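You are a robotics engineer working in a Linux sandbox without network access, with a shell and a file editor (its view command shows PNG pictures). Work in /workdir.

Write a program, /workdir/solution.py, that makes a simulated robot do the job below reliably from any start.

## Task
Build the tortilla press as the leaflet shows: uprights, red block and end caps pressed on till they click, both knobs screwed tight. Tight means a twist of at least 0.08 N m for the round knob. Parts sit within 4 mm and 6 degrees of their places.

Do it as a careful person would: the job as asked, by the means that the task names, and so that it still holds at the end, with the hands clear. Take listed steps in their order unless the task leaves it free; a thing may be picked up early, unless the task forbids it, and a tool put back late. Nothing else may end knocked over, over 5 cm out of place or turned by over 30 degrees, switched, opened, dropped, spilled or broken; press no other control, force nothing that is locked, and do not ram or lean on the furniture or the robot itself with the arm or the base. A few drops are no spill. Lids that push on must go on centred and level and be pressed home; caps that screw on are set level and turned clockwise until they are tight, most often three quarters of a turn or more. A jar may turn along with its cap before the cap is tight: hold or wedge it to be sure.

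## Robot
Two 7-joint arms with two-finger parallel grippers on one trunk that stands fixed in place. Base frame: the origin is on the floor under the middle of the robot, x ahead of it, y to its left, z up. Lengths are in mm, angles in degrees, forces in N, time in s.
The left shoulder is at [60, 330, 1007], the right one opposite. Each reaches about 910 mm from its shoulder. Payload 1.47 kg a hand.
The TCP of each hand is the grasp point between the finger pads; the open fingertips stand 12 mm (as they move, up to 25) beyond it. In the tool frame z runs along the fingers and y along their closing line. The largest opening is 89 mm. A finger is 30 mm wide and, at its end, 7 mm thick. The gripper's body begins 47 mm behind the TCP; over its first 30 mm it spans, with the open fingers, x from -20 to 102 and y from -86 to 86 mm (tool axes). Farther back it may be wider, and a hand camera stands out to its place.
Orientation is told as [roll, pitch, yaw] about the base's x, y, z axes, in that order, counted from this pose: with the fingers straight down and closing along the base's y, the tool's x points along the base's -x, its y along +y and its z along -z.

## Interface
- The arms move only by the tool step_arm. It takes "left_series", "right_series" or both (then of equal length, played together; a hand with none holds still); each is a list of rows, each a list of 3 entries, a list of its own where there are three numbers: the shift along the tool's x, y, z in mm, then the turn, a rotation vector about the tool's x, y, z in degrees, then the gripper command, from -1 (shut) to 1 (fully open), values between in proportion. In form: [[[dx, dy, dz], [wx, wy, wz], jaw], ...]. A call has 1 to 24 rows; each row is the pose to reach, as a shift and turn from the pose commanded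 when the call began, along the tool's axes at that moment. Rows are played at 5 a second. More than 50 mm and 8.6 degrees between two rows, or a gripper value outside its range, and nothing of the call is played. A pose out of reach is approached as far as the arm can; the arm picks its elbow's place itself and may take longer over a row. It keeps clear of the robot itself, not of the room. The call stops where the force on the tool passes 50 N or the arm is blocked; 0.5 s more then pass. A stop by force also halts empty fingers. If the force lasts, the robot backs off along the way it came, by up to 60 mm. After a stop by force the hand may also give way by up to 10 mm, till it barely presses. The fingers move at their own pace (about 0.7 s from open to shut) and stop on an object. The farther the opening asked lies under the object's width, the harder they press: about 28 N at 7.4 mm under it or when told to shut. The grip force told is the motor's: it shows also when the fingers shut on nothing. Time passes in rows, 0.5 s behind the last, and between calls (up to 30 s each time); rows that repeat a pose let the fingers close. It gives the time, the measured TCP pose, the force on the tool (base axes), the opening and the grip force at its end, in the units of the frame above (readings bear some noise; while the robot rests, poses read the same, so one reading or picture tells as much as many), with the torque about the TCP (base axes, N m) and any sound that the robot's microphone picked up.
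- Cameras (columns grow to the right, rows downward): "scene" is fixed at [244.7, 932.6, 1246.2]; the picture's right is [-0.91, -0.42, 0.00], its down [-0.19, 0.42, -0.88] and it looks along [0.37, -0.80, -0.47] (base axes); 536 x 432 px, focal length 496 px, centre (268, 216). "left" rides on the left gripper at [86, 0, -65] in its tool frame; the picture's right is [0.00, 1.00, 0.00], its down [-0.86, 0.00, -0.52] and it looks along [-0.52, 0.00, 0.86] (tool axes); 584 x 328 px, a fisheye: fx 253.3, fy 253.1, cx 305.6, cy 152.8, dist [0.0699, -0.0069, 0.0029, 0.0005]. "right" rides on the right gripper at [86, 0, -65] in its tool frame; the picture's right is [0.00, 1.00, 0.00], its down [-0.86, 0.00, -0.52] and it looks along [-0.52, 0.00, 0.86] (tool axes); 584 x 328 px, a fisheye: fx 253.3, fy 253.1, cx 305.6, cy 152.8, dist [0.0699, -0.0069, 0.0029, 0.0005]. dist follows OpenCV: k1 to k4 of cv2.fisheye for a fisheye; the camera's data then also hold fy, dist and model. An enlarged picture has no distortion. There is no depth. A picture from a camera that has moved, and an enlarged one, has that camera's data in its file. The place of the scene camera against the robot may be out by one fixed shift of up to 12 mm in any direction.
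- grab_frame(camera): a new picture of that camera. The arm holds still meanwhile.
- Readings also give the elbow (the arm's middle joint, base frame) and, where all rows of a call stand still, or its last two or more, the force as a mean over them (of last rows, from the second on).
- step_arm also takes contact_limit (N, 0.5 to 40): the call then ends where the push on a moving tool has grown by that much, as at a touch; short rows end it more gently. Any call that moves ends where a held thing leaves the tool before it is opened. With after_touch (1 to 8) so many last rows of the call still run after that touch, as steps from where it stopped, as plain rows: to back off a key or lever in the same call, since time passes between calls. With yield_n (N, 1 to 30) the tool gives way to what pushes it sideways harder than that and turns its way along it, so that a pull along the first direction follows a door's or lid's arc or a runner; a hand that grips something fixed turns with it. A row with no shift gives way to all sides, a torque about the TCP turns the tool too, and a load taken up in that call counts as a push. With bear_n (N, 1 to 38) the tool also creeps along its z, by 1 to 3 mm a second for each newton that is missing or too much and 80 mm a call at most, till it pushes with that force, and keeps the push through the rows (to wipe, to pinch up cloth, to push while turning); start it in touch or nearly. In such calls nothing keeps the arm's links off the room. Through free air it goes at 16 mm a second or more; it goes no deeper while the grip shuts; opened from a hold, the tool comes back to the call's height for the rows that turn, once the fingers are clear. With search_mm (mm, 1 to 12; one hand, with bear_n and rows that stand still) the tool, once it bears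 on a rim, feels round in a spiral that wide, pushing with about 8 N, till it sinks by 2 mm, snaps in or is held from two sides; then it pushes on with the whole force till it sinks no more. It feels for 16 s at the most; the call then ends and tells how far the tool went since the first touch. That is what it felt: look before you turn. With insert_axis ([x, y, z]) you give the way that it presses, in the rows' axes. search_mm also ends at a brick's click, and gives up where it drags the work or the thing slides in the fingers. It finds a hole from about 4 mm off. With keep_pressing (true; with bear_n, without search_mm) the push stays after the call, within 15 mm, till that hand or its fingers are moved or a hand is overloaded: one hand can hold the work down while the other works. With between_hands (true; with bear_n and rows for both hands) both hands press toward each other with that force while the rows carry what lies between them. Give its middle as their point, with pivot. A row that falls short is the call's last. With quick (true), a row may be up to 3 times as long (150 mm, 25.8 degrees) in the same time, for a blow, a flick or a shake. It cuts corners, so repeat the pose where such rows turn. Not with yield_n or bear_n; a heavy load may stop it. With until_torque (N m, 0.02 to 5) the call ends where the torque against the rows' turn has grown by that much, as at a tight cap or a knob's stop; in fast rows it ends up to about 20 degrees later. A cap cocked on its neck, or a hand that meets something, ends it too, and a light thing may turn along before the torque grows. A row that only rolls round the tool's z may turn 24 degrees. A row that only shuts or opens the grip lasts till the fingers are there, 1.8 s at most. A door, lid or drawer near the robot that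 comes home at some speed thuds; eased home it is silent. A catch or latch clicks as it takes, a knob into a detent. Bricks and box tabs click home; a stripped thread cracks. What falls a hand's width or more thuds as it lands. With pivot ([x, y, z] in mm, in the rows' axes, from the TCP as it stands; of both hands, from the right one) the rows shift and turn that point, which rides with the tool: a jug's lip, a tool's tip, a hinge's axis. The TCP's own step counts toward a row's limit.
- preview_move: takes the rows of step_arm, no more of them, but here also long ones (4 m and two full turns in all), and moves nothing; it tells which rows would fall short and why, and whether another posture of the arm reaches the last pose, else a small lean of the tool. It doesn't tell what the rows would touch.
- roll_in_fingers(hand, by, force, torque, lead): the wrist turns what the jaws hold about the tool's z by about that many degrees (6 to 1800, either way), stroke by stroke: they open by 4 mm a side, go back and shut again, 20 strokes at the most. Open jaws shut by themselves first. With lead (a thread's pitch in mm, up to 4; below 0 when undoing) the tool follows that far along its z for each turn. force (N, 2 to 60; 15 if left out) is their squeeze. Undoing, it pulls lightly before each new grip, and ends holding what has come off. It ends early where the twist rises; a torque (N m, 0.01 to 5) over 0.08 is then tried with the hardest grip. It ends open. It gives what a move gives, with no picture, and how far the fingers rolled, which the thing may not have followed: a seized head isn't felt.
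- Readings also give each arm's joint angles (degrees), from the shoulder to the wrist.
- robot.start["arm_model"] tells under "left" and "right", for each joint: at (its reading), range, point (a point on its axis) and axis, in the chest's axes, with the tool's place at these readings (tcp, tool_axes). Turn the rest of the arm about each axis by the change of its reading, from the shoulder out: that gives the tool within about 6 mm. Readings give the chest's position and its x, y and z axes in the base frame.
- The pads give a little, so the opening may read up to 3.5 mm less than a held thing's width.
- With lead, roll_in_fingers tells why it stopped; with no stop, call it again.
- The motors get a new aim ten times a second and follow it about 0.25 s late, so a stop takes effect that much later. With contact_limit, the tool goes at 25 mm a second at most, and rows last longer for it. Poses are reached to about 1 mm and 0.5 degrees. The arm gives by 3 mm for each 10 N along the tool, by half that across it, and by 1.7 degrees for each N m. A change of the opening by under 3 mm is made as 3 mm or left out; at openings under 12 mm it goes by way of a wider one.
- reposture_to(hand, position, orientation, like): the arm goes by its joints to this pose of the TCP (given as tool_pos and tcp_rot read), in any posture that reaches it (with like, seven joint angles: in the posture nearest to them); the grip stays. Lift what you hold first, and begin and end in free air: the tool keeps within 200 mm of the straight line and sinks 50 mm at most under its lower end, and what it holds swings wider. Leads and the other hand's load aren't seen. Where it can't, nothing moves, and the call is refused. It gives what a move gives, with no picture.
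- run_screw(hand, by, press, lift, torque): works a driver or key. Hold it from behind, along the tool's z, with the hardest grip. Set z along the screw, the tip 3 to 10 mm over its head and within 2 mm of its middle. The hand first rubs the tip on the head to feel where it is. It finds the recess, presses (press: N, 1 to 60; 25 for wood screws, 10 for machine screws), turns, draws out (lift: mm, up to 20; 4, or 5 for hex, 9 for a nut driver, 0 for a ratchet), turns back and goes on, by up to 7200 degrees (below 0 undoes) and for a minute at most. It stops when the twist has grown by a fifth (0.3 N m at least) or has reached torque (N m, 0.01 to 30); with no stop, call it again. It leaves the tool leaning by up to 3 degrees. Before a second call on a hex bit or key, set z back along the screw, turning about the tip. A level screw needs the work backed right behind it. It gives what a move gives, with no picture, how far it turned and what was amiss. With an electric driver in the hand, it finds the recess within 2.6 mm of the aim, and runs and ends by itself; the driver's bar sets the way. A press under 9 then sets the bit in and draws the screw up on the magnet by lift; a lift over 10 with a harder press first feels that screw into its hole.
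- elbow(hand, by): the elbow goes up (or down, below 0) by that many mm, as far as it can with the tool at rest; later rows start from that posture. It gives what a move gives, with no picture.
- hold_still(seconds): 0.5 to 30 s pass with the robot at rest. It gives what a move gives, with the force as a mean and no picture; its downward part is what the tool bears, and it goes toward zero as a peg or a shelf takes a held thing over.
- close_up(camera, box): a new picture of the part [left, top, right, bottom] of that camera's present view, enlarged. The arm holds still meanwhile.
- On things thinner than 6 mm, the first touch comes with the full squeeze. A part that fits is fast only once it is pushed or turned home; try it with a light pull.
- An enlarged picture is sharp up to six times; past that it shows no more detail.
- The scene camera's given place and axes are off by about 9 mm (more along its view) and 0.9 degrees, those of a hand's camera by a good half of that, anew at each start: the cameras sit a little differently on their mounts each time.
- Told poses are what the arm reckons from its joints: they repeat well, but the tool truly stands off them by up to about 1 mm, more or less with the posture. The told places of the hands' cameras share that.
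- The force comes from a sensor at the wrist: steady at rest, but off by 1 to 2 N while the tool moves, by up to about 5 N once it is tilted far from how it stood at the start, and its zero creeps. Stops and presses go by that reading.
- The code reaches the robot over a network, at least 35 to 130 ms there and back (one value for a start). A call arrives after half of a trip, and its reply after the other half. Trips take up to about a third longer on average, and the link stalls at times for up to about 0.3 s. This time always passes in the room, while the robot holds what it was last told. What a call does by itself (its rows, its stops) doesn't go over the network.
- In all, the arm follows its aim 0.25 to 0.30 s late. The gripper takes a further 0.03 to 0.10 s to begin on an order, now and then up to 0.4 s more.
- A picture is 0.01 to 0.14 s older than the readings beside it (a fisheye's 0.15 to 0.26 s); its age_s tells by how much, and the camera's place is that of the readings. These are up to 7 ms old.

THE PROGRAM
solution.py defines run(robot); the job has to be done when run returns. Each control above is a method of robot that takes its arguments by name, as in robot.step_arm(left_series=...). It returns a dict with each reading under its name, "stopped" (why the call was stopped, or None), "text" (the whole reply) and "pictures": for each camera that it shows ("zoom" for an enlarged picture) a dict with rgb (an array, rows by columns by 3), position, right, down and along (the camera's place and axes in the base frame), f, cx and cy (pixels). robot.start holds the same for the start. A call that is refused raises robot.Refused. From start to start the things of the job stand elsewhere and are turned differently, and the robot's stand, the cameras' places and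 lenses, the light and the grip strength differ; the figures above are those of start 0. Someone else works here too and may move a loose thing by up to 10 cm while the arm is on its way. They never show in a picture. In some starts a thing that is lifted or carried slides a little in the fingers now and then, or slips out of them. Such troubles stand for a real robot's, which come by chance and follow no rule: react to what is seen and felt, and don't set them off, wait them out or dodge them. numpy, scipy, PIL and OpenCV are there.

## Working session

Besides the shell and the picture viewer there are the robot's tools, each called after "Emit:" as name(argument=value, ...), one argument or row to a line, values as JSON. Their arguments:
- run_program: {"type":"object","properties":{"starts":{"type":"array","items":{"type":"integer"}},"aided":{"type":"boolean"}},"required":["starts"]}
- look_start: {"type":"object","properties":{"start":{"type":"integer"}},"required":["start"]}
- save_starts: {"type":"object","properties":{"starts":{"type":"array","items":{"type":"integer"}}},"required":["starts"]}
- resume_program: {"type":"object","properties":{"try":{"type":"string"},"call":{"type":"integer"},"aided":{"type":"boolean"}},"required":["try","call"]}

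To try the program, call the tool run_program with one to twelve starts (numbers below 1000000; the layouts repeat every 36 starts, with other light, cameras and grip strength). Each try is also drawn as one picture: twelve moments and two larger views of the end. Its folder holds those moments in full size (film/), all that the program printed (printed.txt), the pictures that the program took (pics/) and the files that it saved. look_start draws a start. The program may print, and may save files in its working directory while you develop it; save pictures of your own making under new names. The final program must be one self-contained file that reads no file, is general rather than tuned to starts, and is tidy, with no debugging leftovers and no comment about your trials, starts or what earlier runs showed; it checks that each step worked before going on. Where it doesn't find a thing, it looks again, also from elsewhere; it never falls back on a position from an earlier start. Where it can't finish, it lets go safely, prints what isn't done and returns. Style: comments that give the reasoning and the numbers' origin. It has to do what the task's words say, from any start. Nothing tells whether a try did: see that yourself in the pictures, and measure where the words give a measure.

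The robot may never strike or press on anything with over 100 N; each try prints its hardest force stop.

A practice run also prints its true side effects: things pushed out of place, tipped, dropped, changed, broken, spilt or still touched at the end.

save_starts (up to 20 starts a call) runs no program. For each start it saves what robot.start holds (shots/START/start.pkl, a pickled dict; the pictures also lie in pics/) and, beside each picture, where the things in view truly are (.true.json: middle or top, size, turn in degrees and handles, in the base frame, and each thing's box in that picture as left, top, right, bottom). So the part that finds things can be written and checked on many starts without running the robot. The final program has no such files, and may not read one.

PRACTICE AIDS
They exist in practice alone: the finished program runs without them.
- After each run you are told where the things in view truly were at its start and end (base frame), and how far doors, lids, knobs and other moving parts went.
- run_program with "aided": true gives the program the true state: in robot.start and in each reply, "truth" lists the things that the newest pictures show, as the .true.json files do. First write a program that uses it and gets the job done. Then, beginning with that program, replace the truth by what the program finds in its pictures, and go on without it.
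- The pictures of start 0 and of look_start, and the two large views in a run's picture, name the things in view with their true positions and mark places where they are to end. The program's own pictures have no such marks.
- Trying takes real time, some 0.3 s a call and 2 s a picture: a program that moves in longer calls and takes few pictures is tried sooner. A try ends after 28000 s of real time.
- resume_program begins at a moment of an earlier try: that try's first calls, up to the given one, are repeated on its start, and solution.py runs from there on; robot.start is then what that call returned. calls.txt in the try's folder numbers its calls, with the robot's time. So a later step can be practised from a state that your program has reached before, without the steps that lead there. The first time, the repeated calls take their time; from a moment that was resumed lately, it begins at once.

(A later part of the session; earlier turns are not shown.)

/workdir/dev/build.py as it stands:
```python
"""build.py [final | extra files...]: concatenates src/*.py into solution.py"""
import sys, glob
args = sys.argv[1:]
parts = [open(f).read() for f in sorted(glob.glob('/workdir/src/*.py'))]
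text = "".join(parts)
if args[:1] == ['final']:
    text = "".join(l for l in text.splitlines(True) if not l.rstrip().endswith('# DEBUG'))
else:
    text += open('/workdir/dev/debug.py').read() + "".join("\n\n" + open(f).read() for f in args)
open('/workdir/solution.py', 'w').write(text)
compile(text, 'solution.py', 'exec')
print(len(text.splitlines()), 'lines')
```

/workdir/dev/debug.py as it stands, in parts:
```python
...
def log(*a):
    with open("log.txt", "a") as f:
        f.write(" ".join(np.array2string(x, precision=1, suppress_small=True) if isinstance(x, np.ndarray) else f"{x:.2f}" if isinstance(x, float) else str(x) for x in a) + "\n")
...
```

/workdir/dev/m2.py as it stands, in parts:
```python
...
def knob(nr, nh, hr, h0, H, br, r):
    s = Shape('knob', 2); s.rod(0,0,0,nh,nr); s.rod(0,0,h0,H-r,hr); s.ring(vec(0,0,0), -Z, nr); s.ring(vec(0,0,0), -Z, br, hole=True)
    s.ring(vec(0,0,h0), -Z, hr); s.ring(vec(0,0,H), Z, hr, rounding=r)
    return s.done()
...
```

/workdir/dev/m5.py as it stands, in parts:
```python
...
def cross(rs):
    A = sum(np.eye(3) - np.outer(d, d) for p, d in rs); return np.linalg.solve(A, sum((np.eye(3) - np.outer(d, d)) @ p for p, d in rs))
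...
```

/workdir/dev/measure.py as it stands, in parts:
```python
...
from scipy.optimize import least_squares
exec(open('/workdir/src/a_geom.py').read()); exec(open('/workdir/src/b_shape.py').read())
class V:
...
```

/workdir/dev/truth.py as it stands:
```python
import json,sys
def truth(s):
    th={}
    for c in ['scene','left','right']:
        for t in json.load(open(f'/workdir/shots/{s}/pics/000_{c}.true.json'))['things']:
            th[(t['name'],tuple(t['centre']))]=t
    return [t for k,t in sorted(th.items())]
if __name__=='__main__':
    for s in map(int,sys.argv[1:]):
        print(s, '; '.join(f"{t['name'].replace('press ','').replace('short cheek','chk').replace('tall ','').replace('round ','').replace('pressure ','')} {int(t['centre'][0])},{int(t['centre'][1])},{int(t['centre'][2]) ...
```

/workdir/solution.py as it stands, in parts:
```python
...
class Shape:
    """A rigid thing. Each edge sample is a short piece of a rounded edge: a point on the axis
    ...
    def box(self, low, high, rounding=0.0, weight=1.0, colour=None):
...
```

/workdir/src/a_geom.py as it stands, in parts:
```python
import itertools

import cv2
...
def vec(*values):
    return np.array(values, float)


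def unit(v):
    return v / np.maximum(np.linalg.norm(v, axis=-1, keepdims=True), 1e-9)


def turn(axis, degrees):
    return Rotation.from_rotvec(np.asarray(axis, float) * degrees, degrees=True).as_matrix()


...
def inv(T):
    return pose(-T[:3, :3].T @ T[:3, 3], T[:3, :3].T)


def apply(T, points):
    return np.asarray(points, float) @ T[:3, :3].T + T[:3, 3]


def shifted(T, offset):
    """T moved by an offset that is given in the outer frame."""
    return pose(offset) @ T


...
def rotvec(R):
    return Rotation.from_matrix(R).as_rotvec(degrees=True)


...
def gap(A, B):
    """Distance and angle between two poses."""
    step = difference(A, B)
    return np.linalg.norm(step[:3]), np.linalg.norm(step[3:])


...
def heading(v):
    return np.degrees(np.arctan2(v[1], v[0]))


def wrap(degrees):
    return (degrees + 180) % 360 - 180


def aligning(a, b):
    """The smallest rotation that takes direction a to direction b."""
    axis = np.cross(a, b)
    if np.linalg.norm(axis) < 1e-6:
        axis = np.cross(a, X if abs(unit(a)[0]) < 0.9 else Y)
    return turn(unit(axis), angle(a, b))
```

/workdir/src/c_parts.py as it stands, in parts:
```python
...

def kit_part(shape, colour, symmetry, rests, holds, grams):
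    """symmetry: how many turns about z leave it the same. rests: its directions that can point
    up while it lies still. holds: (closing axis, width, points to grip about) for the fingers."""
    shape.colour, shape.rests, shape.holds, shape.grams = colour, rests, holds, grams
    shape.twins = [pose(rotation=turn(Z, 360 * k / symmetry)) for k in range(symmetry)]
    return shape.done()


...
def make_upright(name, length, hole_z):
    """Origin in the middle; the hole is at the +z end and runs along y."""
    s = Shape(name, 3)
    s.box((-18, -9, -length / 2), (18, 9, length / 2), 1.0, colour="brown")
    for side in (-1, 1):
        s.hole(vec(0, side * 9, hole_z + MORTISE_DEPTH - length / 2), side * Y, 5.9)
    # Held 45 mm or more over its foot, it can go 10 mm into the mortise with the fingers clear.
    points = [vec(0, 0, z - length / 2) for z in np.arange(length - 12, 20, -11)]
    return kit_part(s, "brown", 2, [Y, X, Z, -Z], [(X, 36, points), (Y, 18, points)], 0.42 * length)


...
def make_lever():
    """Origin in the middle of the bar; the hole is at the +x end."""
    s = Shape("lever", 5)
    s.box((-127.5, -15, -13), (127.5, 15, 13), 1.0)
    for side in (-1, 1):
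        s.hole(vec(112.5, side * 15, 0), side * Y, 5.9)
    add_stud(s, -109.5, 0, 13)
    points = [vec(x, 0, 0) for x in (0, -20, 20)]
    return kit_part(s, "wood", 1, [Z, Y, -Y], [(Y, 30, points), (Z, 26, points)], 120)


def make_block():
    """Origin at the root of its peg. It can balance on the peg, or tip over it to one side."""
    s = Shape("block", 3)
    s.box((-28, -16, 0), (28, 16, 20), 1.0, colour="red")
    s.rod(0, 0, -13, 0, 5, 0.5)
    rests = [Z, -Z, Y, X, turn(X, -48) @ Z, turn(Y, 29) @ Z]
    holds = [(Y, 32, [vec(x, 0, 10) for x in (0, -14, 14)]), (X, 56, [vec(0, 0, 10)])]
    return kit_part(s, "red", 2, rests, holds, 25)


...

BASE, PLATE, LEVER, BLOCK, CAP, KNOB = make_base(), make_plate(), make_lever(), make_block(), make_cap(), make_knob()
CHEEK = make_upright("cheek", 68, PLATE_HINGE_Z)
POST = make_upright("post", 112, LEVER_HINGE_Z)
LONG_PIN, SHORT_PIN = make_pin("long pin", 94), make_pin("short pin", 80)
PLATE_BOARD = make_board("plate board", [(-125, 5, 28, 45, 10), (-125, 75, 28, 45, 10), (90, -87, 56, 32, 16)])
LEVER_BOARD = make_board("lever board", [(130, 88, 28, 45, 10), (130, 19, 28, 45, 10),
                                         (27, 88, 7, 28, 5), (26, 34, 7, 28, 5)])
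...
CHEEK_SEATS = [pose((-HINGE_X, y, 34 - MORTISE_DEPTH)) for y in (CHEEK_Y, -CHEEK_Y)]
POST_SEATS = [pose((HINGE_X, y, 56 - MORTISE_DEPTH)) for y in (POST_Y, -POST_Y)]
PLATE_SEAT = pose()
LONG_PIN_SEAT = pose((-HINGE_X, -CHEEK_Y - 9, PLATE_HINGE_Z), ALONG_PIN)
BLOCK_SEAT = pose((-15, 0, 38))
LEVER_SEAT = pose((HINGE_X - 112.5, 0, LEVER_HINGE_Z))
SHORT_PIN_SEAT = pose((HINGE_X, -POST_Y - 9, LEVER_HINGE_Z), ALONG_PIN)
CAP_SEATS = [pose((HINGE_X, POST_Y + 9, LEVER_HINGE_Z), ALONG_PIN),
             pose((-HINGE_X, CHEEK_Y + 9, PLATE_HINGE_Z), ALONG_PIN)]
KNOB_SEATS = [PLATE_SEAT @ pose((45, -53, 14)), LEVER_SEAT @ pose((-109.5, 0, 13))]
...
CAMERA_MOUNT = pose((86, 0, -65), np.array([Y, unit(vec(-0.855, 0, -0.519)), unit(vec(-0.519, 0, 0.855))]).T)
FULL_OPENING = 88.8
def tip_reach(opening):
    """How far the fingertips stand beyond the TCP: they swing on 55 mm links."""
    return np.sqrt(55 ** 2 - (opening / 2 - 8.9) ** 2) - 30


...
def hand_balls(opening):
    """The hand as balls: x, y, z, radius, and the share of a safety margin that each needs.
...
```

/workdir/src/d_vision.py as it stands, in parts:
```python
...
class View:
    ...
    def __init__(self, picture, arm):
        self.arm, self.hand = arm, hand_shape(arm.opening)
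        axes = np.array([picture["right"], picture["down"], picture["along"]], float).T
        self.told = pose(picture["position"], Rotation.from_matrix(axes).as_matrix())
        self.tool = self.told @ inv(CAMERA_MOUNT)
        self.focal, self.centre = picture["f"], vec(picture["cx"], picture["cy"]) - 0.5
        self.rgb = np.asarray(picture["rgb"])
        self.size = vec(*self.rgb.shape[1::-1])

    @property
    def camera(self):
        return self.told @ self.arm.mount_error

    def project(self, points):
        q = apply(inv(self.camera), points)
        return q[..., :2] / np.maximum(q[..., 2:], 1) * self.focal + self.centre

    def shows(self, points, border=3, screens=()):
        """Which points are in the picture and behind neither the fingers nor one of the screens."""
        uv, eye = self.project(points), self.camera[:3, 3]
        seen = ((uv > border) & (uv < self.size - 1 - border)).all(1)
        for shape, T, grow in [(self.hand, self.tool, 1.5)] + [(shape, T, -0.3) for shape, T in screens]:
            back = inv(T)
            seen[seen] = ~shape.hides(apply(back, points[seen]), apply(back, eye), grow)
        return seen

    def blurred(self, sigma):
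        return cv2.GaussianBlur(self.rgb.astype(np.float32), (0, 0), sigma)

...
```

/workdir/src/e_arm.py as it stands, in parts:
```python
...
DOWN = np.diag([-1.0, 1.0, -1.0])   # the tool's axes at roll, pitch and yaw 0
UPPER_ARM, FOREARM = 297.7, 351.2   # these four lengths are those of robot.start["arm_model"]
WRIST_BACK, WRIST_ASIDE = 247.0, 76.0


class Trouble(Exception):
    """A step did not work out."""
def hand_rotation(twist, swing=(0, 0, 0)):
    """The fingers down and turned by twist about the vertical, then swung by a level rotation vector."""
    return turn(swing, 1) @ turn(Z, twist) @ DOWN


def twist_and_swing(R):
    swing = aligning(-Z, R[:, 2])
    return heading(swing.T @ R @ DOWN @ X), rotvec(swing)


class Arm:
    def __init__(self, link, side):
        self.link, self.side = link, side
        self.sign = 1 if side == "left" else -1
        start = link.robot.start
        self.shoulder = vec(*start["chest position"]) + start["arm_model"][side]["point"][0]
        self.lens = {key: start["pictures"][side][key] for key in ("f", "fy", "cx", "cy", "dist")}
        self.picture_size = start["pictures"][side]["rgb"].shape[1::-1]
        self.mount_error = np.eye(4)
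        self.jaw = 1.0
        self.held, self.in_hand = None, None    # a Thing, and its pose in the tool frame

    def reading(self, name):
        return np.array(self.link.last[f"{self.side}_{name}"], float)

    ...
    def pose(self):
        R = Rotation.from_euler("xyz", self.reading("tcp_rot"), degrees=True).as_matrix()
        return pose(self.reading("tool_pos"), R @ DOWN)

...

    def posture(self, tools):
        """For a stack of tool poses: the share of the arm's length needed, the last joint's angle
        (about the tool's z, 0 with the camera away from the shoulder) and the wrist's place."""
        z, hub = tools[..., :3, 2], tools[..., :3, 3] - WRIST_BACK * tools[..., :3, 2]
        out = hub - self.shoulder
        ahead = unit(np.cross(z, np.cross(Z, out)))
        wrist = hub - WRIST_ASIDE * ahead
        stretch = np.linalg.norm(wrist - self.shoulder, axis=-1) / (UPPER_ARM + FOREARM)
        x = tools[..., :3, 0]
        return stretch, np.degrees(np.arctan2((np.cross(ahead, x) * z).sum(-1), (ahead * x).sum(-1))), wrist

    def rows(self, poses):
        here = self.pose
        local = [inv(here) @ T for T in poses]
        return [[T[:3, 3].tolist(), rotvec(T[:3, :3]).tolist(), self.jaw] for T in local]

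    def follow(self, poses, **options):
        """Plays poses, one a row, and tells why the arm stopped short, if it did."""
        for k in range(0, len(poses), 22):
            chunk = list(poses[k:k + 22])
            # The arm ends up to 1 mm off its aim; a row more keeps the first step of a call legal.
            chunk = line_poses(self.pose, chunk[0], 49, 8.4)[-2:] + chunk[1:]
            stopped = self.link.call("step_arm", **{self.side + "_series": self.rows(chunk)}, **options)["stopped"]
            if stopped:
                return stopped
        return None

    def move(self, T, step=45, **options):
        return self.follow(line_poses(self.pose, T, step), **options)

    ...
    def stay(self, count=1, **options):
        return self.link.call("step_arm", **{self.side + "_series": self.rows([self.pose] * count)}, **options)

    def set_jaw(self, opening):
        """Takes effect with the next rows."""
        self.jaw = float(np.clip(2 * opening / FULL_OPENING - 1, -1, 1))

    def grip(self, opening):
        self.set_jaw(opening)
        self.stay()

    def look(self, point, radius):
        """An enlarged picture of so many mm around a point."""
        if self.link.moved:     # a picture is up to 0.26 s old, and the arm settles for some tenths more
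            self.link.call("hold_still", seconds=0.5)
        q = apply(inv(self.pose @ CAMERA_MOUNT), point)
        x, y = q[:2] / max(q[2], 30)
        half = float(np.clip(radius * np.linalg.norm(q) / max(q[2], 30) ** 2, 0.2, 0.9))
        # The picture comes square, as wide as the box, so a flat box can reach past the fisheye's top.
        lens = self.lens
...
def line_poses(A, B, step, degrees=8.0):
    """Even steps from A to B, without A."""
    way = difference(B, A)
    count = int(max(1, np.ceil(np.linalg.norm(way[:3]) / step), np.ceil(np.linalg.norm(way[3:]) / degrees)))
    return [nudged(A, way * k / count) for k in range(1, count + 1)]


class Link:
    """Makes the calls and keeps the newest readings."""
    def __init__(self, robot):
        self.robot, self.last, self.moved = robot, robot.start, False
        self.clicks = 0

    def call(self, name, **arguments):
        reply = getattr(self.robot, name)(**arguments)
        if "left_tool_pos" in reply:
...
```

```bash
cd /workdir; python3 - <<'E'
import re
p='src/d_vision.py'; s=open(p).read()
s=s.replace('''        self.tool = self.told @ inv(CAMERA_MOUNT)
''','''        self.tool = arm.pose
''')
s=s.replace('''    def project(self, points):''','''    def from_tool(self):
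        """The same picture with its place told in the tool frame, for fitting what the hand holds."""
        view = copy.copy(self)
        view.told, view.tool = inv(self.tool) @ self.told, np.eye(4)
        return view

    def project(self, points):''')
open(p,'w').write(s)
p='src/a_geom.py'; s=open(p).read()
s=s.replace("import itertools\n","import copy\nimport functools\nimport itertools\n")
s=s.replace('''def shifted(T, offset):''','''def apply_each(stack, points):
    """The points under each pose of a stack."""
    return np.asarray(points, float) @ stack[:, :3, :3].transpose(0, 2, 1) + stack[:, None, :3, 3]


def shifted(T, offset):''')
open(p,'w').write(s)
p='src/c_parts.py'; s=open(p).read()
s=s.replace('''def kit_part(shape, colour, symmetry, rests, holds, grams):
    """symmetry: how many turns about z leave it the same. rests: its directions that can point
    up while it lies still. holds: (closing axis, width, points to grip about) for the fingers."""
    shape.colour, shape.rests, shape.holds, shape.grams = colour, rests, holds, grams
''','''def kit_part(shape, colour, symmetry, rests, holds, grams, perches=()):
    """symmetry: how many turns about z leave it the same. rests: its directions that can point up
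    while it lies safely; perches: those in which it may be found, but is not to be set down.
    holds: (closing axis, width, points to grip about) for the fingers."""
    shape.colour, shape.rests, shape.perches, shape.holds, shape.grams = colour, rests, perches, holds, grams
''')
s=s.replace('''kit_part(s, "brown", 2, [Y, X, Z, -Z], [(X, 36, points), (Y, 18, points)], 0.42 * length)''','''kit_part(s, "brown", 2, [Y, X], [(X, 36, points), (Y, 18, points)], 0.42 * length, [Z, -Z])''')
s=s.replace('''kit_part(s, "wood", 1, [Z, Y, -Y], [(Y, 30, points), (Z, 26, points)], 120)''','''kit_part(s, "wood", 1, [Z], [(Y, 30, points), (Z, 26, points)], 120, [Y, -Y])''')
s=s.replace('''    rests = [Z, -Z, Y, X, turn(X, -48) @ Z, turn(Y, 29) @ Z]
''','''    perches = [Z, turn(X, -48) @ Z, turn(Y, 29) @ Z]
''').replace('''kit_part(s, "red", 2, rests, holds, 25)''','''kit_part(s, "red", 2, [-Z, Y, X], holds, 25, perches)''')
s=s.replace('''BASE, PLATE, LEVER, BLOCK''','''def make_leaflet():
    """An A3 card that leans back by 27 degrees; z runs up along it from the middle of its lower edge."""
    s = Shape("leaflet", 12)
    s.box((0, -210, 0), (3, 210, 297))
    return kit_part(s, "pale", 1, [turn(Y, -27) @ Z], [], 0)


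LEAFLET = make_leaflet()
BASE, PLATE, LEVER, BLOCK''')
open(p,'w').write(s)
E
cat > src/f_bench.py <<'E'


# ----------------------------------------------------------------------------
# The bench: what lies where, and how much room it leaves
# ----------------------------------------------------------------------------
FAR = 60.0      # room beyond this many mm is of no interest
MARGIN = 12.0   # kept round the bulky parts of the hand, which are modelled roughly


class Thing:
    def __init__(self, shape, T):
        self.shape, self.T = shape, T
        self.seat = None    # its pose in the press frame, once it is mounted

    @property
    def middle(self):
        return apply(self.T, self.shape.middle)


class Bench:
    def __init__(self):
        self.things, self.table = [], 0.0

    def every(self, *shapes):
        return [thing for thing in self.things if thing.shape in shapes]

    def loose(self, shape):
        return [thing for thing in self.every(shape) if thing.seat is None]

    @property
    def mounted(self):
        return [thing for thing in self.things if thing.seat is not None]

    @property
    def press(self):
        """The press frame."""
        return self.every(BASE)[0].T

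    @press.setter
    def press(self, T):
        for thing in self.mounted:
            thing.T = T @ thing.seat

    def screens(self, skip):
        """The things that may hide others in a picture."""
        return [(thing.shape, thing.T) for thing in self.things if thing not in skip and thing.shape.holds or
                thing not in skip and thing.shape is BASE]

    def room(self, points, skip=(), table=True):
        """How far each point is from the nearest thing."""
        flat = points.reshape(-1, 3)
        room = flat[:, 2] - self.table if table else np.full(len(flat), 2 * FAR)
        for thing in self.things:
            if thing not in skip:
                corners = apply(thing.T, thing.shape.corners)
                near = np.flatnonzero(((flat > corners.min(0) - 2 * FAR) & (flat < corners.max(0) + 2 * FAR)).all(1))
                room[near] = np.minimum(room[near], thing.shape.distance(apply(inv(thing.T), flat[near])))
        return room.reshape(points.shape[:-1])

    def hand_room(self, arm, tools, opening, skip=()):
        """The least room round the hand and its wrist, for a stack of tool poses."""
        balls = hand_balls(opening)
        points = np.concatenate([apply_each(tools, balls[:, :3]), arm.posture(tools)[2][:, None]], 1)
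        radii = np.r_[balls[:, 3] + MARGIN * balls[:, 4], WRIST_RADIUS + MARGIN]
        room = self.room(points, skip) - radii
        other = arm.other_balls()
        if np.linalg.norm(other[:, :3].mean(0) - points.mean((0, 1))) < 450:
            for ball in other:
                room = np.minimum(room, np.linalg.norm(points - ball[:3], axis=-1) - ball[3] - radii)
        return np.minimum(room.min(1), FAR)

    def path_room(self, arm, poses):
        """The least room round the hand and what it holds, along a path."""
        tools, skip = np.array(poses), [arm.held]
        room = self.hand_room(arm, tools, max(arm.opening, arm.asked_opening), skip).min()
        if arm.held:
            outline = apply(arm.in_hand, np.r_[arm.held.shape.corners, arm.held.shape.samples[::3, :3]])
            room = min(room, self.room(apply_each(tools, outline), skip).min())
        return room


def route(arm, A, B):
    """Poses from A to B. The hand twists the way that does not wind the last joint past its stop."""
    (twist, swing), (last_twist, last_swing) = twist_and_swing(A[:3, :3]), twist_and_swing(B[:3, :3])
    way, options = B[:3, 3] - A[:3, 3], []
    for by in (wrap(last_twist - twist), wrap(last_twist - twist) - 360 * np.sign(wrap(last_twist - twist))):
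        count = int(max(np.linalg.norm(way) / 40, np.hypot(by, np.linalg.norm(last_swing - swing)) / 7.5) + 1)
        poses = [arm.within_reach(pose(A[:3, 3] + s * way, hand_rotation(twist + s * by, swing + s * (last_swing - swing))))
                 for s in np.linspace(0, 1, count + 1)]
        rolls = arm.posture(np.array(poses))[1]
        end = arm.roll + wrap(rolls[0] - arm.roll) + wrap(np.diff(rolls)).sum()
        options.append((max(abs(end), 178), abs(by), poses))
    return min(options, key=lambda option: option[:2])[2]


def travel(bench, arm, T):
    """Up, across and down to T, as low as leaves 25 mm of room; near by, straight there."""
    start = arm.pose
    distance, turning = gap(T, start)
    straight = line_poses(start, T, 15, 5)
    ends = min(bench.path_room(arm, [start]), bench.path_room(arm, [T]))
    if distance < 160 and turning < 30 and bench.path_room(arm, straight) > min(ends - 1, 20):
        stopped = arm.move(T)
    else:
        # Cloths and tools that are not modelled lie about the table, up to 110 mm high.
        lowest = max(start[2, 3], T[2, 3], bench.table + 160 * (distance > 200))
        for height in lowest + np.arange(0, 330, 30):
            across = route(arm, *(shifted(P, (0, 0, height - P[2, 3])) for P in (start, T)))
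            if bench.path_room(arm, across) > 25:
                break
        else:
            raise Trouble(f"the {arm.side} hand finds no free way")
        stopped = arm.follow(line_poses(start, across[0], 45)[:-1] + across)
        if stopped or max(gap(arm.pose, across[-1])) > 6:
            log("travel: reposture", stopped, gap(arm.pose, across[-1]))  # DEBUG
            arm.reposture(across[-1])
        stopped = arm.move(T) if max(gap(arm.pose, T)) > 2 else None
    if stopped or max(gap(arm.pose, T)) > 6:
        raise Trouble(f"the {arm.side} hand did not get to its place ({stopped or 'out of reach'})")


def park(bench, arm):
    """Takes a hand out to its own side, clear of the other arm's work."""
    place = vec(360, arm.sign * 470, bench.table + 290)
    if np.linalg.norm(arm.pose[:3, 3] - place) > 30:
        twist = twist_and_swing(arm.pose[:3, :3])[0]
        options = np.array([pose(place, hand_rotation(twist + by)) for by in (0, 45, -45, 90, -90)])
        travel(bench, arm, options[np.argmax(np.abs(arm.posture(options)[1]) < 140)])
E
cat > src/g_plan.py <<'E'


# ----------------------------------------------------------------------------
# Choosing a grasp, and a place to lay a part down where one grasp will not do
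# ----------------------------------------------------------------------------
LEAN_LIMIT = 62     # beyond this the wrist comes down to the table
REGRASP_COST = 5    # all costs are about 1 for what is a little awkward
APPROACH = 36.0     # the fingers come and go along their length over this distance


class Grasps:
    """All ways to hold a shape, as tool poses in its frame; [k, t] is way k on its twin t."""

    def __init__(self, shape):
        tools, self.widths, costs, contacts = [], [], [], []
        for axis, width, points in shape.holds:
            tip = tip_reach(width)
            pad = np.array([(x, width / 2 - 1.2, tip - z) for x in np.arange(-13.5, 14, 3) for z in np.arange(1.5, 39, 3)])
            balls = hand_balls(width + 8)
            for point, a, past, side in itertools.product(points, range(0, 360, 15), (4, 8, 13, 19), (1, -1)):
                z = turn(axis, a) @ np.roll(axis, 1)
                G = pose(point + (past - tip) * z, np.array([np.cross(side * axis, z), side * axis, z]).T)
                touching = apply(G, pad[shape.distance(apply(G, pad)) < 0] * (1, 0, 1))
                area = 9 * len(touching)
                if area < 80 or (shape.distance(apply(G, balls[:, :3])) - balls[:, 3] - 4 * balls[:, 4]).min() < 3:
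                    continue
                contact = touching.mean(0)
                # Two pads of 28 N at a friction of 0.5 hold 28 N mm for each mm that the contact spreads.
                spread = np.linalg.norm(touching - contact, axis=1).mean()
                strain = 0.01 * shape.grams * (np.linalg.norm(contact - shape.middle) + 5) / (28 * spread)
                tools.append(G), self.widths.append(width), contacts.append(apply(inv(G), contact))
                costs.append(250 / area + 4 * strain)
        self.tools = np.array(shape.twins)[None] @ np.array(tools)[:, None]
        self.widths, self.costs, self.contacts = np.array(self.widths), np.array(costs), np.array(contacts)


grasps_of = functools.cache(Grasps)


def lean(tools):
    return np.degrees(np.arccos(np.clip(-tools[..., 2, 2], -1, 1)))


def arm_cost(arm, tools, lean_limit=LEAN_LIMIT):
    """Grows as the hand leans, the arm nears its full length or folds up, and the last joint nears its stop."""
    stretch, roll, _ = arm.posture(tools)
    cost = (lean(tools) / 45) ** 2 + (np.maximum(stretch - 0.86, 0) / 0.06) ** 2 + (np.maximum(0.5 - stretch, 0) / 0.1) ** 2
    cost += (np.maximum(np.abs(roll) - 120, 0) / 40) ** 2
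    # A leaning hand can trade the last joint against the elbow; an upright one cannot.
    wound = (np.abs(roll) > 163) & (lean(tools) < 35)
    return np.where((lean(tools) > lean_limit) | (stretch > 0.965) | (stretch < 0.36) | wound, np.inf, cost)


def hand_cost(bench, arm, tools, widths, play, thing, lean_limit=LEAN_LIMIT, way_in=None):
    """The cost of each tool pose with the fingers open by play round the thing, and of getting there
    along the fingers. The thing itself is left out; with way_in, the shut hand also comes that way."""
    cost = arm_cost(arm, tools, lean_limit)
    for width in np.unique(widths):
        room = np.full(len(tools), FAR)
        moves = [(width, 0 * Z, 0), (width + play, 0 * Z, 0), (width + play, 0 * Z, APPROACH / 2), (width + play, 0 * Z, APPROACH)]
        for opening, offset, back in moves + ([] if way_in is None else [(width, -way_in, 0)]):
            left = np.flatnonzero((widths == width) & np.isfinite(cost) & (room > 1.5))
            if len(left):
                there = pose(offset) @ tools[left] @ pose((0, 0, -back))
                room[left] = np.minimum(room[left], bench.hand_room(arm, there, opening, [thing]))
        cost += np.where(widths != width, 0, np.where(room > 1.5, 2.5 / np.maximum(room, 1), np.inf))
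    return cost


class Goal:
    """A pose for a part, the way in which it gets there, and how far the hand may lean there."""

    def __init__(self, T, way_in=-20 * Z, lean_limit=LEAN_LIMIT, arms=("left", "right")):
        self.T, self.way_in, self.lean_limit, self.arms = T, way_in, lean_limit, arms

    def costs(self, bench, arm, thing, tools, widths):
        """For tool poses in the part's frame, with a last axis for its twins."""
        stack, widths = (self.T @ tools).reshape(-1, 4, 4), np.repeat(widths, tools.shape[-3])
        cost = hand_cost(bench, arm, stack, widths, RELEASE_PLAY, thing, self.lean_limit, self.way_in)
        return cost.reshape(tools.shape[:-2]) + (0 if arm.side in self.arms else np.inf)


RELEASE_PLAY = 9


def resting(shape, up, yaw, spot):
    """The pose of a shape that lies on a spot with its direction up pointing upward."""
    R = turn(Z, yaw) @ aligning(up, Z)
    return pose(np.r_[spot[:2] - (R @ shape.middle)[:2], spot[2] - (shape.corners @ R.T)[:, 2].min()], R)


def free_spot(bench, thing):
    """The roomiest flat place for a part, on the base's disc, a board or the table between them."""
    spots = [bench.press[:3, 3]]
    for board in bench.every(PLATE_BOARD, LEVER_BOARD):
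        inset = min(thing.shape.radius, 70) + 5
        spots += [apply(board.T, (x, y, 0)) for x in np.linspace(inset - 165, 165 - inset, 9)
                  for y in np.linspace(inset - 120, 120 - inset, 7)]
    spots = np.array(spots)
    flats = bench.every(PLATE_BOARD, LEVER_BOARD, BASE)
    room = bench.room(spots + 15 * Z, flats + [thing], table=False) - thing.shape.radius
    for board in flats:
        for low, high in board.shape.boxes[1:]:
            room = np.minimum(room, np.linalg.norm(spots - apply(board.T, (low + high) / 2), axis=1) - 25 - thing.shape.radius)
    # Both the part's own side and a point 540 mm ahead, where a hand can lean every way, are near.
    handy = vec(540, np.clip(thing.middle[1], -330, 330), 0)
    return spots[np.argmax(np.minimum(room, 60) - 0.15 * np.linalg.norm((spots - handy)[:, :2], axis=1))]


def stopovers(bench, thing):
    spot = free_spot(bench, thing)
    return [Goal(resting(thing.shape, up, yaw, spot)) for up in thing.shape.rests
            for yaw in (range(0, 360, 30) if abs(up[2]) < 1 or len(thing.shape.twins) < 24 else [0])]


def pick_options(bench, arm, thing, skew):
    """For each way to hold the thing: the cost of taking it so, the tool pose and the opening to come with.
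    skew turns the hand out of true, about the vertical and about the level line along the pads;
    the shutting fingers then turn the part, which lets the arm reach a part that lies across, far away."""
    grasps = grasps_of(thing.shape)
    count, twins = grasps.tools.shape[:2]
    tools, widths = (thing.T @ grasps.tools).reshape(-1, 4, 4), np.repeat(grasps.widths, twins)
    plays = [(16, 0), (9, 1.5)]
    if any(skew):
        contacts = np.einsum("nij,nj->ni", tools[:, :3, :3], np.repeat(grasps.contacts, twins, 0)) + tools[:, :3, 3]
        R = turn(Z, skew[0]) @ turn(unit(np.cross(Z, tools[:, :3, 1])), skew[1])
        tools[:, :3, 3] = contacts + np.einsum("nij,nj->ni", R, tools[:, :3, 3] - contacts)
        tools[:, :3, :3] = R @ tools[:, :3, :3]
        plays = [(14 + 0.75 * abs(skew[0]) + 0.3 * abs(skew[1]), 2 + 0.1 * abs(skew[0]) + 0.2 * abs(skew[1]))]
    costs = np.array([hand_cost(bench, arm, tools, widths, play, thing) + extra for play, extra in plays])
    best = costs.min(0).reshape(count, twins).argmin(1) + twins * np.arange(count)
    openings = widths + np.array(plays)[costs.argmin(0), 0]
    return costs.min(0)[best] + grasps.costs, tools[best], openings[best], grasps.tools.reshape(-1, 4, 4)[best]


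class Plan:
    def __init__(self, cost, arm, thing, tool, opening, grasp, width, goal):
        self.cost, self.arm, self.thing, self.opening, self.width, self.goal = cost, arm, thing, opening, width, goal
        self.tool = inv(thing.T) @ tool     # where the tool goes, in the part's frame
        self.in_hand = inv(grasp)           # where the part then is, in the tool frame


def plan_move(bench, arms, thing, goal, shun=()):
    """The cheapest first move of the thing toward the goal, with up to two stopovers; or None.
    shun: tool poses that have failed."""
    grasps = grasps_of(thing.shape)

    def place_costs(place):
        return np.array([place.costs(bench, arm, thing, grasps.tools, grasps.widths).min(1) for arm in arms])

    def cheapest(targets, skews):
        plans = []
        for (a, arm), skew in itertools.product(enumerate(arms), skews):
            cost, tools, openings, holds = pick_options(bench, arm, thing, skew)
            for failed in shun:
                cost[np.einsum("nij,ij->n", tools[:, :3, :3], failed[:3, :3]) > 2.9] += 6   # within 18 degrees
            for place, costs, rest in targets:
                k = np.argmin(cost + costs[a])
                plans.append(Plan(cost[k] + costs[a, k] + rest, arm, thing, tools[k], openings[k], holds[k], grasps.widths[k], place))
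        return min(plans, key=lambda plan: plan.cost)

    targets = [(goal, place_costs(goal), 0)]
    plan = cheapest(targets, [(0, 0)])
    if plan.cost > REGRASP_COST + 4:
        places = stopovers(bench, thing)
        costs = np.array([place_costs(place) for place in places])
        rest = (costs + targets[0][1] + grasps.costs).min((1, 2)) + REGRASP_COST
        hops = np.array([(costs + c + grasps.costs).min((1, 2)) for c in costs]) + REGRASP_COST
        targets += zip(places, costs, np.minimum(rest, (hops + rest).min(1)))
        plan = cheapest(targets, [(0, 0)])
        if arm_cost(plan.arm, thing.T @ plan.tool) > 3.5 or not np.isfinite(plan.cost):
            skews = itertools.product((0, -12, 12, -24, 24), (0, -10, 10))
            plan = cheapest(targets, list(skews))
    return plan if np.isfinite(plan.cost) else None
E
python3 - <<'E'
p='/workdir/src/e_arm.py'; s=open(p).read()
s=s.replace("WRIST_BACK, WRIST_ASIDE = 247.0, 76.0\n","WRIST_BACK, WRIST_ASIDE = 247.0, 76.0\nWRIST_RADIUS = 52.0\n")
s=s.replace('''        self.jaw = 1.0
''','''        self.asked_opening = FULL_OPENING
''')
s=s.replace('''    def posture(self, tools):''','''    @property
    def roll(self):
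        return -self.sign * self.reading("joint angles")[6]

    def other_balls(self):
        """The other hand as a few balls: x, y, z and radius."""
        other = self.link.arms[self.sign > 0]
        balls = np.array([(0, 0, 8, 24), (0, 0, -20, 34), (0, 30, -55, 38), (0, -30, -55, 38), (0, 0, -110, 60),
                          (0, 0, -170, 48), (0, 0, -220, 48), (0, 0, -270, 48), (90, 0, -72, 24), (55, 0, -100, 20)], float)
        return np.c_[apply(other.pose, balls[:, :3]), balls[:, 3]]

    def posture(self, tools):''')
s=s.replace('''    def rows(self, poses):
        here = self.pose
        local = [inv(here) @ T for T in poses]
        return [[T[:3, 3].tolist(), rotvec(T[:3, :3]).tolist(), self.jaw] for T in local]
''','''    def within_reach(self, T):
        """T, drawn level toward the shoulder if it needs over 95 % of the arm's length."""
        while self.posture(T)[0] > 0.95:
            T = shifted(T, 4 * unit((self.shoulder - self.posture(T)[2]) * (1, 1, 0.3)))
        return T

    def rows(self, poses):
        local = [inv(self.pose) @ T for T in poses]
        jaw = float(np.clip(2 * self.asked_opening / FULL_OPENING - 1, -1, 1))
        return [[T[:3, 3].tolist(), rotvec(T[:3, :3]).tolist(), jaw] for T in local]
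''')
s=s.replace('''            # The arm ends up to 1 mm off its aim; a row more keeps the first step of a call legal.
            chunk = line_poses(self.pose, chunk[0], 49, 8.4)[-2:] + chunk[1:]
            stopped = self.link.call("step_arm", **{self.side + "_series": self.rows(chunk)}, **options)["stopped"]
''','''            # The arm ends a little off its aim; a row more keeps the first step of a call legal.
            chunk = line_poses(self.pose, chunk[0], 49, 8.4) + chunk[1:]
            if len(chunk) > 24:
                return "it fell short"
            stopped = self.link.call("step_arm", **{self.side + "_series": self.rows(chunk)}, **options)["stopped"]
''')
s=s.replace('''    def set_jaw(self, opening):
        """Takes effect with the next rows."""
        self.jaw = float(np.clip(2 * opening / FULL_OPENING - 1, -1, 1))

    def grip(self, opening):
        self.set_jaw(opening)
        self.stay()
''','''    def grip(self, opening):
        self.asked_opening = opening
        self.stay()

    def reposture(self, T):
        """Goes to T by the joints, for when the last joint is wound up or the elbow has drifted."""
        angles = Rotation.from_matrix(T[:3, :3] @ DOWN).as_euler("xyz", degrees=True)
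        try:
            self.link.call("reposture_to", hand=self.side, position=T[:3, 3].tolist(), orientation=angles.tolist())
        except self.link.robot.Refused as refusal:
            raise Trouble(f"the {self.side} arm cannot take the pose: {refusal}") from refusal
''')
s=s.replace('''        self.clicks = 0

''','''        self.clicks = 0
        self.arms = [Arm(self, "left"), Arm(self, "right")]

''')
open(p,'w').write(s)
E
cat >> dev/debug.py <<'E'
NAMES = {"press base": "BASE", "press plate": "PLATE", "press lever": "LEVER", "long pin": "LONG_PIN", "short pin": "SHORT_PIN", "short cheek": "CHEEK", "tall post": "POST",
         "pressure block": "BLOCK", "red end cap": "CAP", "round knob": "KNOB", "press plate board": "PLATE_BOARD", "press lever board": "LEVER_BOARD"}
def truth_pose(t):
    """rough pose from a truth entry (direction of any tilt is unknown)"""
    if t["name"] not in NAMES: return None
    shape = globals()[NAMES[t["name"]]]; c = vec(*t["centre"]); R = turn(Z, t["yaw"])
    if shape in (PLATE_BOARD, LEVER_BOARD): return shape, pose(c, turn(Z, t["yaw"] + 90))
    if shape in (CHEEK, POST, KNOB, LONG_PIN, SHORT_PIN, CAP): R = R @ turn(X, t["tilt"])
    if shape in (LONG_PIN, SHORT_PIN, CAP): R = turn(Z, t["yaw"] + 90) @ turn(Y, 90)
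    return shape, pose(c - R @ shape.middle, R)
def bench_from_truth(things):
    bench = Bench(); bench.table = 740.0
    for t in things:
        r = truth_pose(t)
        if r: bench.things.append(Thing(*r))
    base = bench.every(BASE)[0]; base.seat = np.eye(4)
    left = bench.every(PLATE_BOARD)[0]
    if not bench.every(LEVER_BOARD):
        pin = bench.every(LONG_PIN)[0]; R = turn(Z, heading(pin.T[:3, 2]))
        bench.things.append(Thing(LEVER_BOARD, pose(np.r_[(pin.middle - R @ vec(9, 88, 0))[:2], 750], R)))
    lane = np.mean([b.T[1, 3] for b in bench.every(PLATE_BOARD, LEVER_BOARD)])
    bench.things.append(Thing(LEAFLET, pose((base.T[0, 3] + 237, lane, 740), turn(Y, 27))))
    return bench
E
cat > dev/t_plan.py <<'E'
import sys, pickle, time
sys.path.insert(0, '/workdir/dev')
from truth import truth
exec(open('/workdir/solution.py').read())
class Fake: pass
for n in map(int, sys.argv[1:]):
    r = Fake(); r.start = pickle.load(open(f'/workdir/shots/{n}/start.pkl', 'rb'))
    for s, y in (("left", 470), ("right", -470)): r.start[s + "_tool_pos"] = [300, y * 2, 1030]
    link = Link(r); bench = bench_from_truth(truth(n))
    bx = bench.every(PLATE_BOARD)[0].T[0, 3]; lane = bench.every(LEAFLET)[0].T[1, 3]
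    bench.press = pose((max(bx - 80, 520), np.clip(-20, lane - 50, lane + 50), 774), turn(Z, -90))
    out = []
    for shape, seat, lim in [(CHEEK, pose((0,0,12)) @ s, 55) for s in CHEEK_SEATS] + [(POST, pose((0,0,12)) @ s, 55) for s in POST_SEATS] + [(PLATE, PLATE_SEAT, 16), (LONG_PIN, LONG_PIN_SEAT, 35), (BLOCK, BLOCK_SEAT, 50), (LEVER, LEVER_SEAT, 16), (SHORT_PIN, SHORT_PIN_SEAT, 35)] + [(CAP, s, 35) for s in CAP_SEATS] + [(KNOB, s, 3) for s in KNOB_SEATS]:
        if not bench.loose(shape): out.append(shape.name + " unseen"); continue
        thing = bench.loose(shape)[0]; goal = Goal(bench.press @ seat, lean_limit=lim); t0 = time.time(); txt = shape.name
        for k in range(4):
            p = plan_move(bench, link.arms, thing, goal)
            if p is None: txt += " NONE"; break
            T = thing.T @ p.tool
            txt += f" {p.arm.side[0]}{p.cost:.0f}/l{lean(T):.0f}/o{p.opening - p.width:.0f}"
            thing.T = p.goal.T
            if p.goal is goal: break
        thing.T, thing.seat = goal.T, seat
        out.append(txt + f" ({time.time() - t0:.0f}s)")
    print(n, "; ".join(out))
E
python3 dev/build.py && python3 dev/t_plan.py 5 0 1
```

```text
1080 lines
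5 cheek NONE (6s); cheek NONE (6s); post NONE (8s); post NONE (7s); plate l2/l15/o16 (0s); long pin r4/l0/o16 (0s); block l1/l0/o16 (0s); lever r1/l0/o16 (0s); short pin r3/l0/o16 (0s); cap r2/l0/o16 (0s); cap r3/l0/o16 (0s); knob l2/l0/o16 (1s); knob l20/l1/o16 l10/l28/o16 l2/l0/o16 (10s)
0 cheek l12/l36/o35 (4s); cheek NONE (5s); post NONE (7s); post NONE (7s); plate l2/l0/o16 (0s); long pin r6/l0/o9 (0s); block l2/l0/o16 (0s); lever r1/l0/o16 (0s); short pin r3/l0/o16 (0s); cap r2/l0/o16 (0s); cap r14/l15/o16 l6/l15/o16 (9s); knob l3/l0/o16 (1s); knob l2/l0/o16 (1s)
1 cheek NONE (5s); cheek NONE (6s); post NONE (8s); post r1/l15/o16 (1s); plate l2/l0/o16 (0s); long pin r4/l0/o16 (0s); block l1/l0/o16 (0s); lever r1/l0/o16 (0s); short pin r3/l0/o16 (0s); cap r3/l0/o16 (0s); cap r3/l0/o16 (0s); knob r2/l0/o16 (2s); knob NONE (6s)
```

```bash
cd /workdir; sed -i 's/(4, 8, 13, 19), (1, -1)/(-6, -3, 0, 3, 6.5, 12, 18), (1, -1)/' src/g_plan.py; python3 dev/build.py && time python3 dev/t_plan.py 5 0 1 2 3 6 7 8
```

```text
1080 lines
5 cheek r13/l30/o16 r4/l45/o16 (11s); cheek l8/l45/o9 (1s); post r15/l30/o9 l4/l45/o16 (15s); post r11/l15/o16 l4/l45/o16 (15s); plate l2/l15/o16 (0s); long pin r4/l0/o16 (1s); block l1/l0/o16 (1s); lever r1/l0/o16 (0s); short pin r4/l0/o16 (0s); cap r2/l0/o16 (0s); cap r3/l0/o16 (0s); knob l3/l0/o16 (2s); knob l20/l1/o16 l11/l13/o16 l2/l0/o16 (13s)
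0 cheek l6/l35/o16 (1s); cheek l5/l45/o16 (1s); post r13/l15/o16 l4/l45/o16 (16s); post NONE (17s); plate l2/l15/o16 (0s); long pin r6/l0/o9 (0s); block l2/l15/o16 (1s); lever r1/l0/o16 (0s); short pin r4/l0/o16 (0s); cap r2/l0/o16 (0s); cap r13/l15/o16 l5/l15/o16 (14s); knob l3/l0/o16 (1s); knob l2/l0/o16 (1s)
1 cheek r13/l15/o16 r4/l45/o16 (9s); cheek l12/l13/o16 r4/l45/o16 (14s); post r11/l0/o16 l4/l45/o16 (16s); post r1/l15/o16 (2s); plate l2/l0/o16 (0s); long pin r4/l0/o16 (0s); block l1/l0/o16 (1s); lever r1/l0/o16 (0s); short pin r4/l0/o16 (0s); cap r3/l0/o16 (0s); cap r3/l0/o16 (0s); knob r3/l0/o16 (2s); knob NONE (8s)
2 cheek l6/l54/o16 (1s); cheek l13/l0/o16 r4/l45/o16 (9s); post r5/l38/o16 (1s); post r6/l42/o16 (1s); plate l2/l0/o16 (0s); long pin r4/l0/o16 (0s); block l1/l0/o16 (1s); lever r1/l0/o16 (0s); short pin r4/l0/o16 (0s); cap r3/l0/o16 (0s); cap r3/l0/o16 (0s); knob l3/l0/o16 (2s); knob l2/l0/o16 (1s)
3 cheek r5/l46/o16 (1s); cheek l12/l14/o16 r4/l45/o16 (10s); post r5/l45/o16 (2s); post r5/l45/o16 (2s); plate l2/l15/o16 (0s); long pin r5/l15/o16 (0s); block l1/l0/o16 (1s); lever r1/l0/o16 (0s); short pin r4/l0/o16 (0s); cap r2/l0/o16 (0s); cap l5/l0/o9 (1s); knob l3/l0/o16 (1s); knob l2/l0/o16 (1s)
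6 cheek l5/l54/o16 (1s); cheek l4/l45/o16 (2s); post r5/l45/o16 (1s); post r12/l45/o32 (14s); plate l2/l0/o16 (0s); long pin r4/l0/o16 (0s); block l1/l0/o16 (1s); lever r1/l0/o16 (0s); short pin r4/l0/o16 (0s); cap r2/l0/o16 (0s); cap r2/l0/o16 (0s); knob r3/l0/o16 (1s); knob l2/l0/o16 (2s)
7 cheek r7/l45/o16 (1s); cheek l11/l0/o16 r4/l45/o16 (8s); post r5/l45/o16 (1s); post r20/l25/o16 l10/l0/o16 l4/l45/o16 (30s); plate l2/l0/o16 (0s); long pin r4/l0/o16 (0s); block l2/l15/o16 (1s); lever r1/l0/o16 (0s); short pin r4/l0/o16 (0s); cap r2/l0/o16 (0s); cap r5/l0/o16 (0s); knob l3/l0/o16 (1s); knob l2/l0/o16 (1s)
8 cheek r5/l46/o16 (1s); cheek l7/l45/o16 (1s); post r13/l30/o16 r5/l45/o16 (16s); post r19/l45/o16 l7/l45/o16 (14s); plate l2/l0/o16 (0s); long pin r4/l0/o16 (0s); block l2/l0/o16 (0s); lever r1/l0/o16 (0s); short pin r4/l0/o16 (0s); cap r2/l0/o16 (0s); cap r5/l0/o16 (0s); knob l3/l0/o16 (1s); knob l2/l0/o16 (1s)
real	5m9.813s
user	8m5.431s
sys	0m14.823s
```

```bash
cd /workdir; ls src
python3 dev/truth.py 0 1 2 3
```

```text
a_geom.py
b_shape.py
c_parts.py
d_vision.py
e_arm.py
f_bench.py
g_plan.py
0 long pin 649,-197,760 y-90 t90 top770; base 651,66,757 y76 t0 top774; lever 626,-433,767 y66 t4 top793; plate 660,489,769 y59 t0 top788; block 730,298,769 y0 t0 top786; knob 510,528,756 y-82 t0 top772; knob 516,311,766 y75 t0 top782; chk 465,414,757 y128 t80 top774; chk 596,330,759 y-174 t90 top768; post 758,-142,749 y84 t90 top758; post 861,-269,749 y-165 t90 top758
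1 long pin 544,-351,760 y-89 t90 top770; base 544,-99,757 y149 t0 top774; lever 568,-499,768 y1 t0 top787; plate 561,305,769 y113 t0 top788; block 630,148,769 y0 t0 top786; knob 403,178,766 y-68 t0 top782; knob 753,151,756 y-76 t180 top772; chk 381,301,759 y-173 t90 top768; chk 419,362,757 y-94 t92 top774; post 699,-324,759 y24 t90 top768; post 717,-400,796 y-100 t0 top852
2 long pin 549,-297,760 y-90 t90 top770; base 531,-56,757 y-115 t0 top774; lever 626,-524,767 y123 t4 top794; plate 568,373,769 y140 t0 top788; block 432,213,766 y1 t0 top783; knob 567,205,766 y24 t0 top782; knob 696,201,766 y-28 t0 top782; chk 376,429,755 y164 t99 top770; chk 381,295,759 y176 t90 top768; post 702,-245,756 y11 t83 top773; post 734,-354,754 y-16 t87 top769
3 long pin 599,-197,760 y-90 t90 top770; base 578,80,757 y-6 t0 top774; lever 510,-434,766 y142 t5 top792; plate 610,499,769 y35 t5 top799; block 670,294,769 y-2 t0 top786; knob 470,322,766 y114 t0 top782; knob 635,346,766 y12 t0 top782; chk 411,355,757 y-4 t91 top774; chk 414,483,756 y-4 t91 top773; post 654,-132,749 y-78 t90 top758; post 738,-310,759 y-61 t90 top768
```

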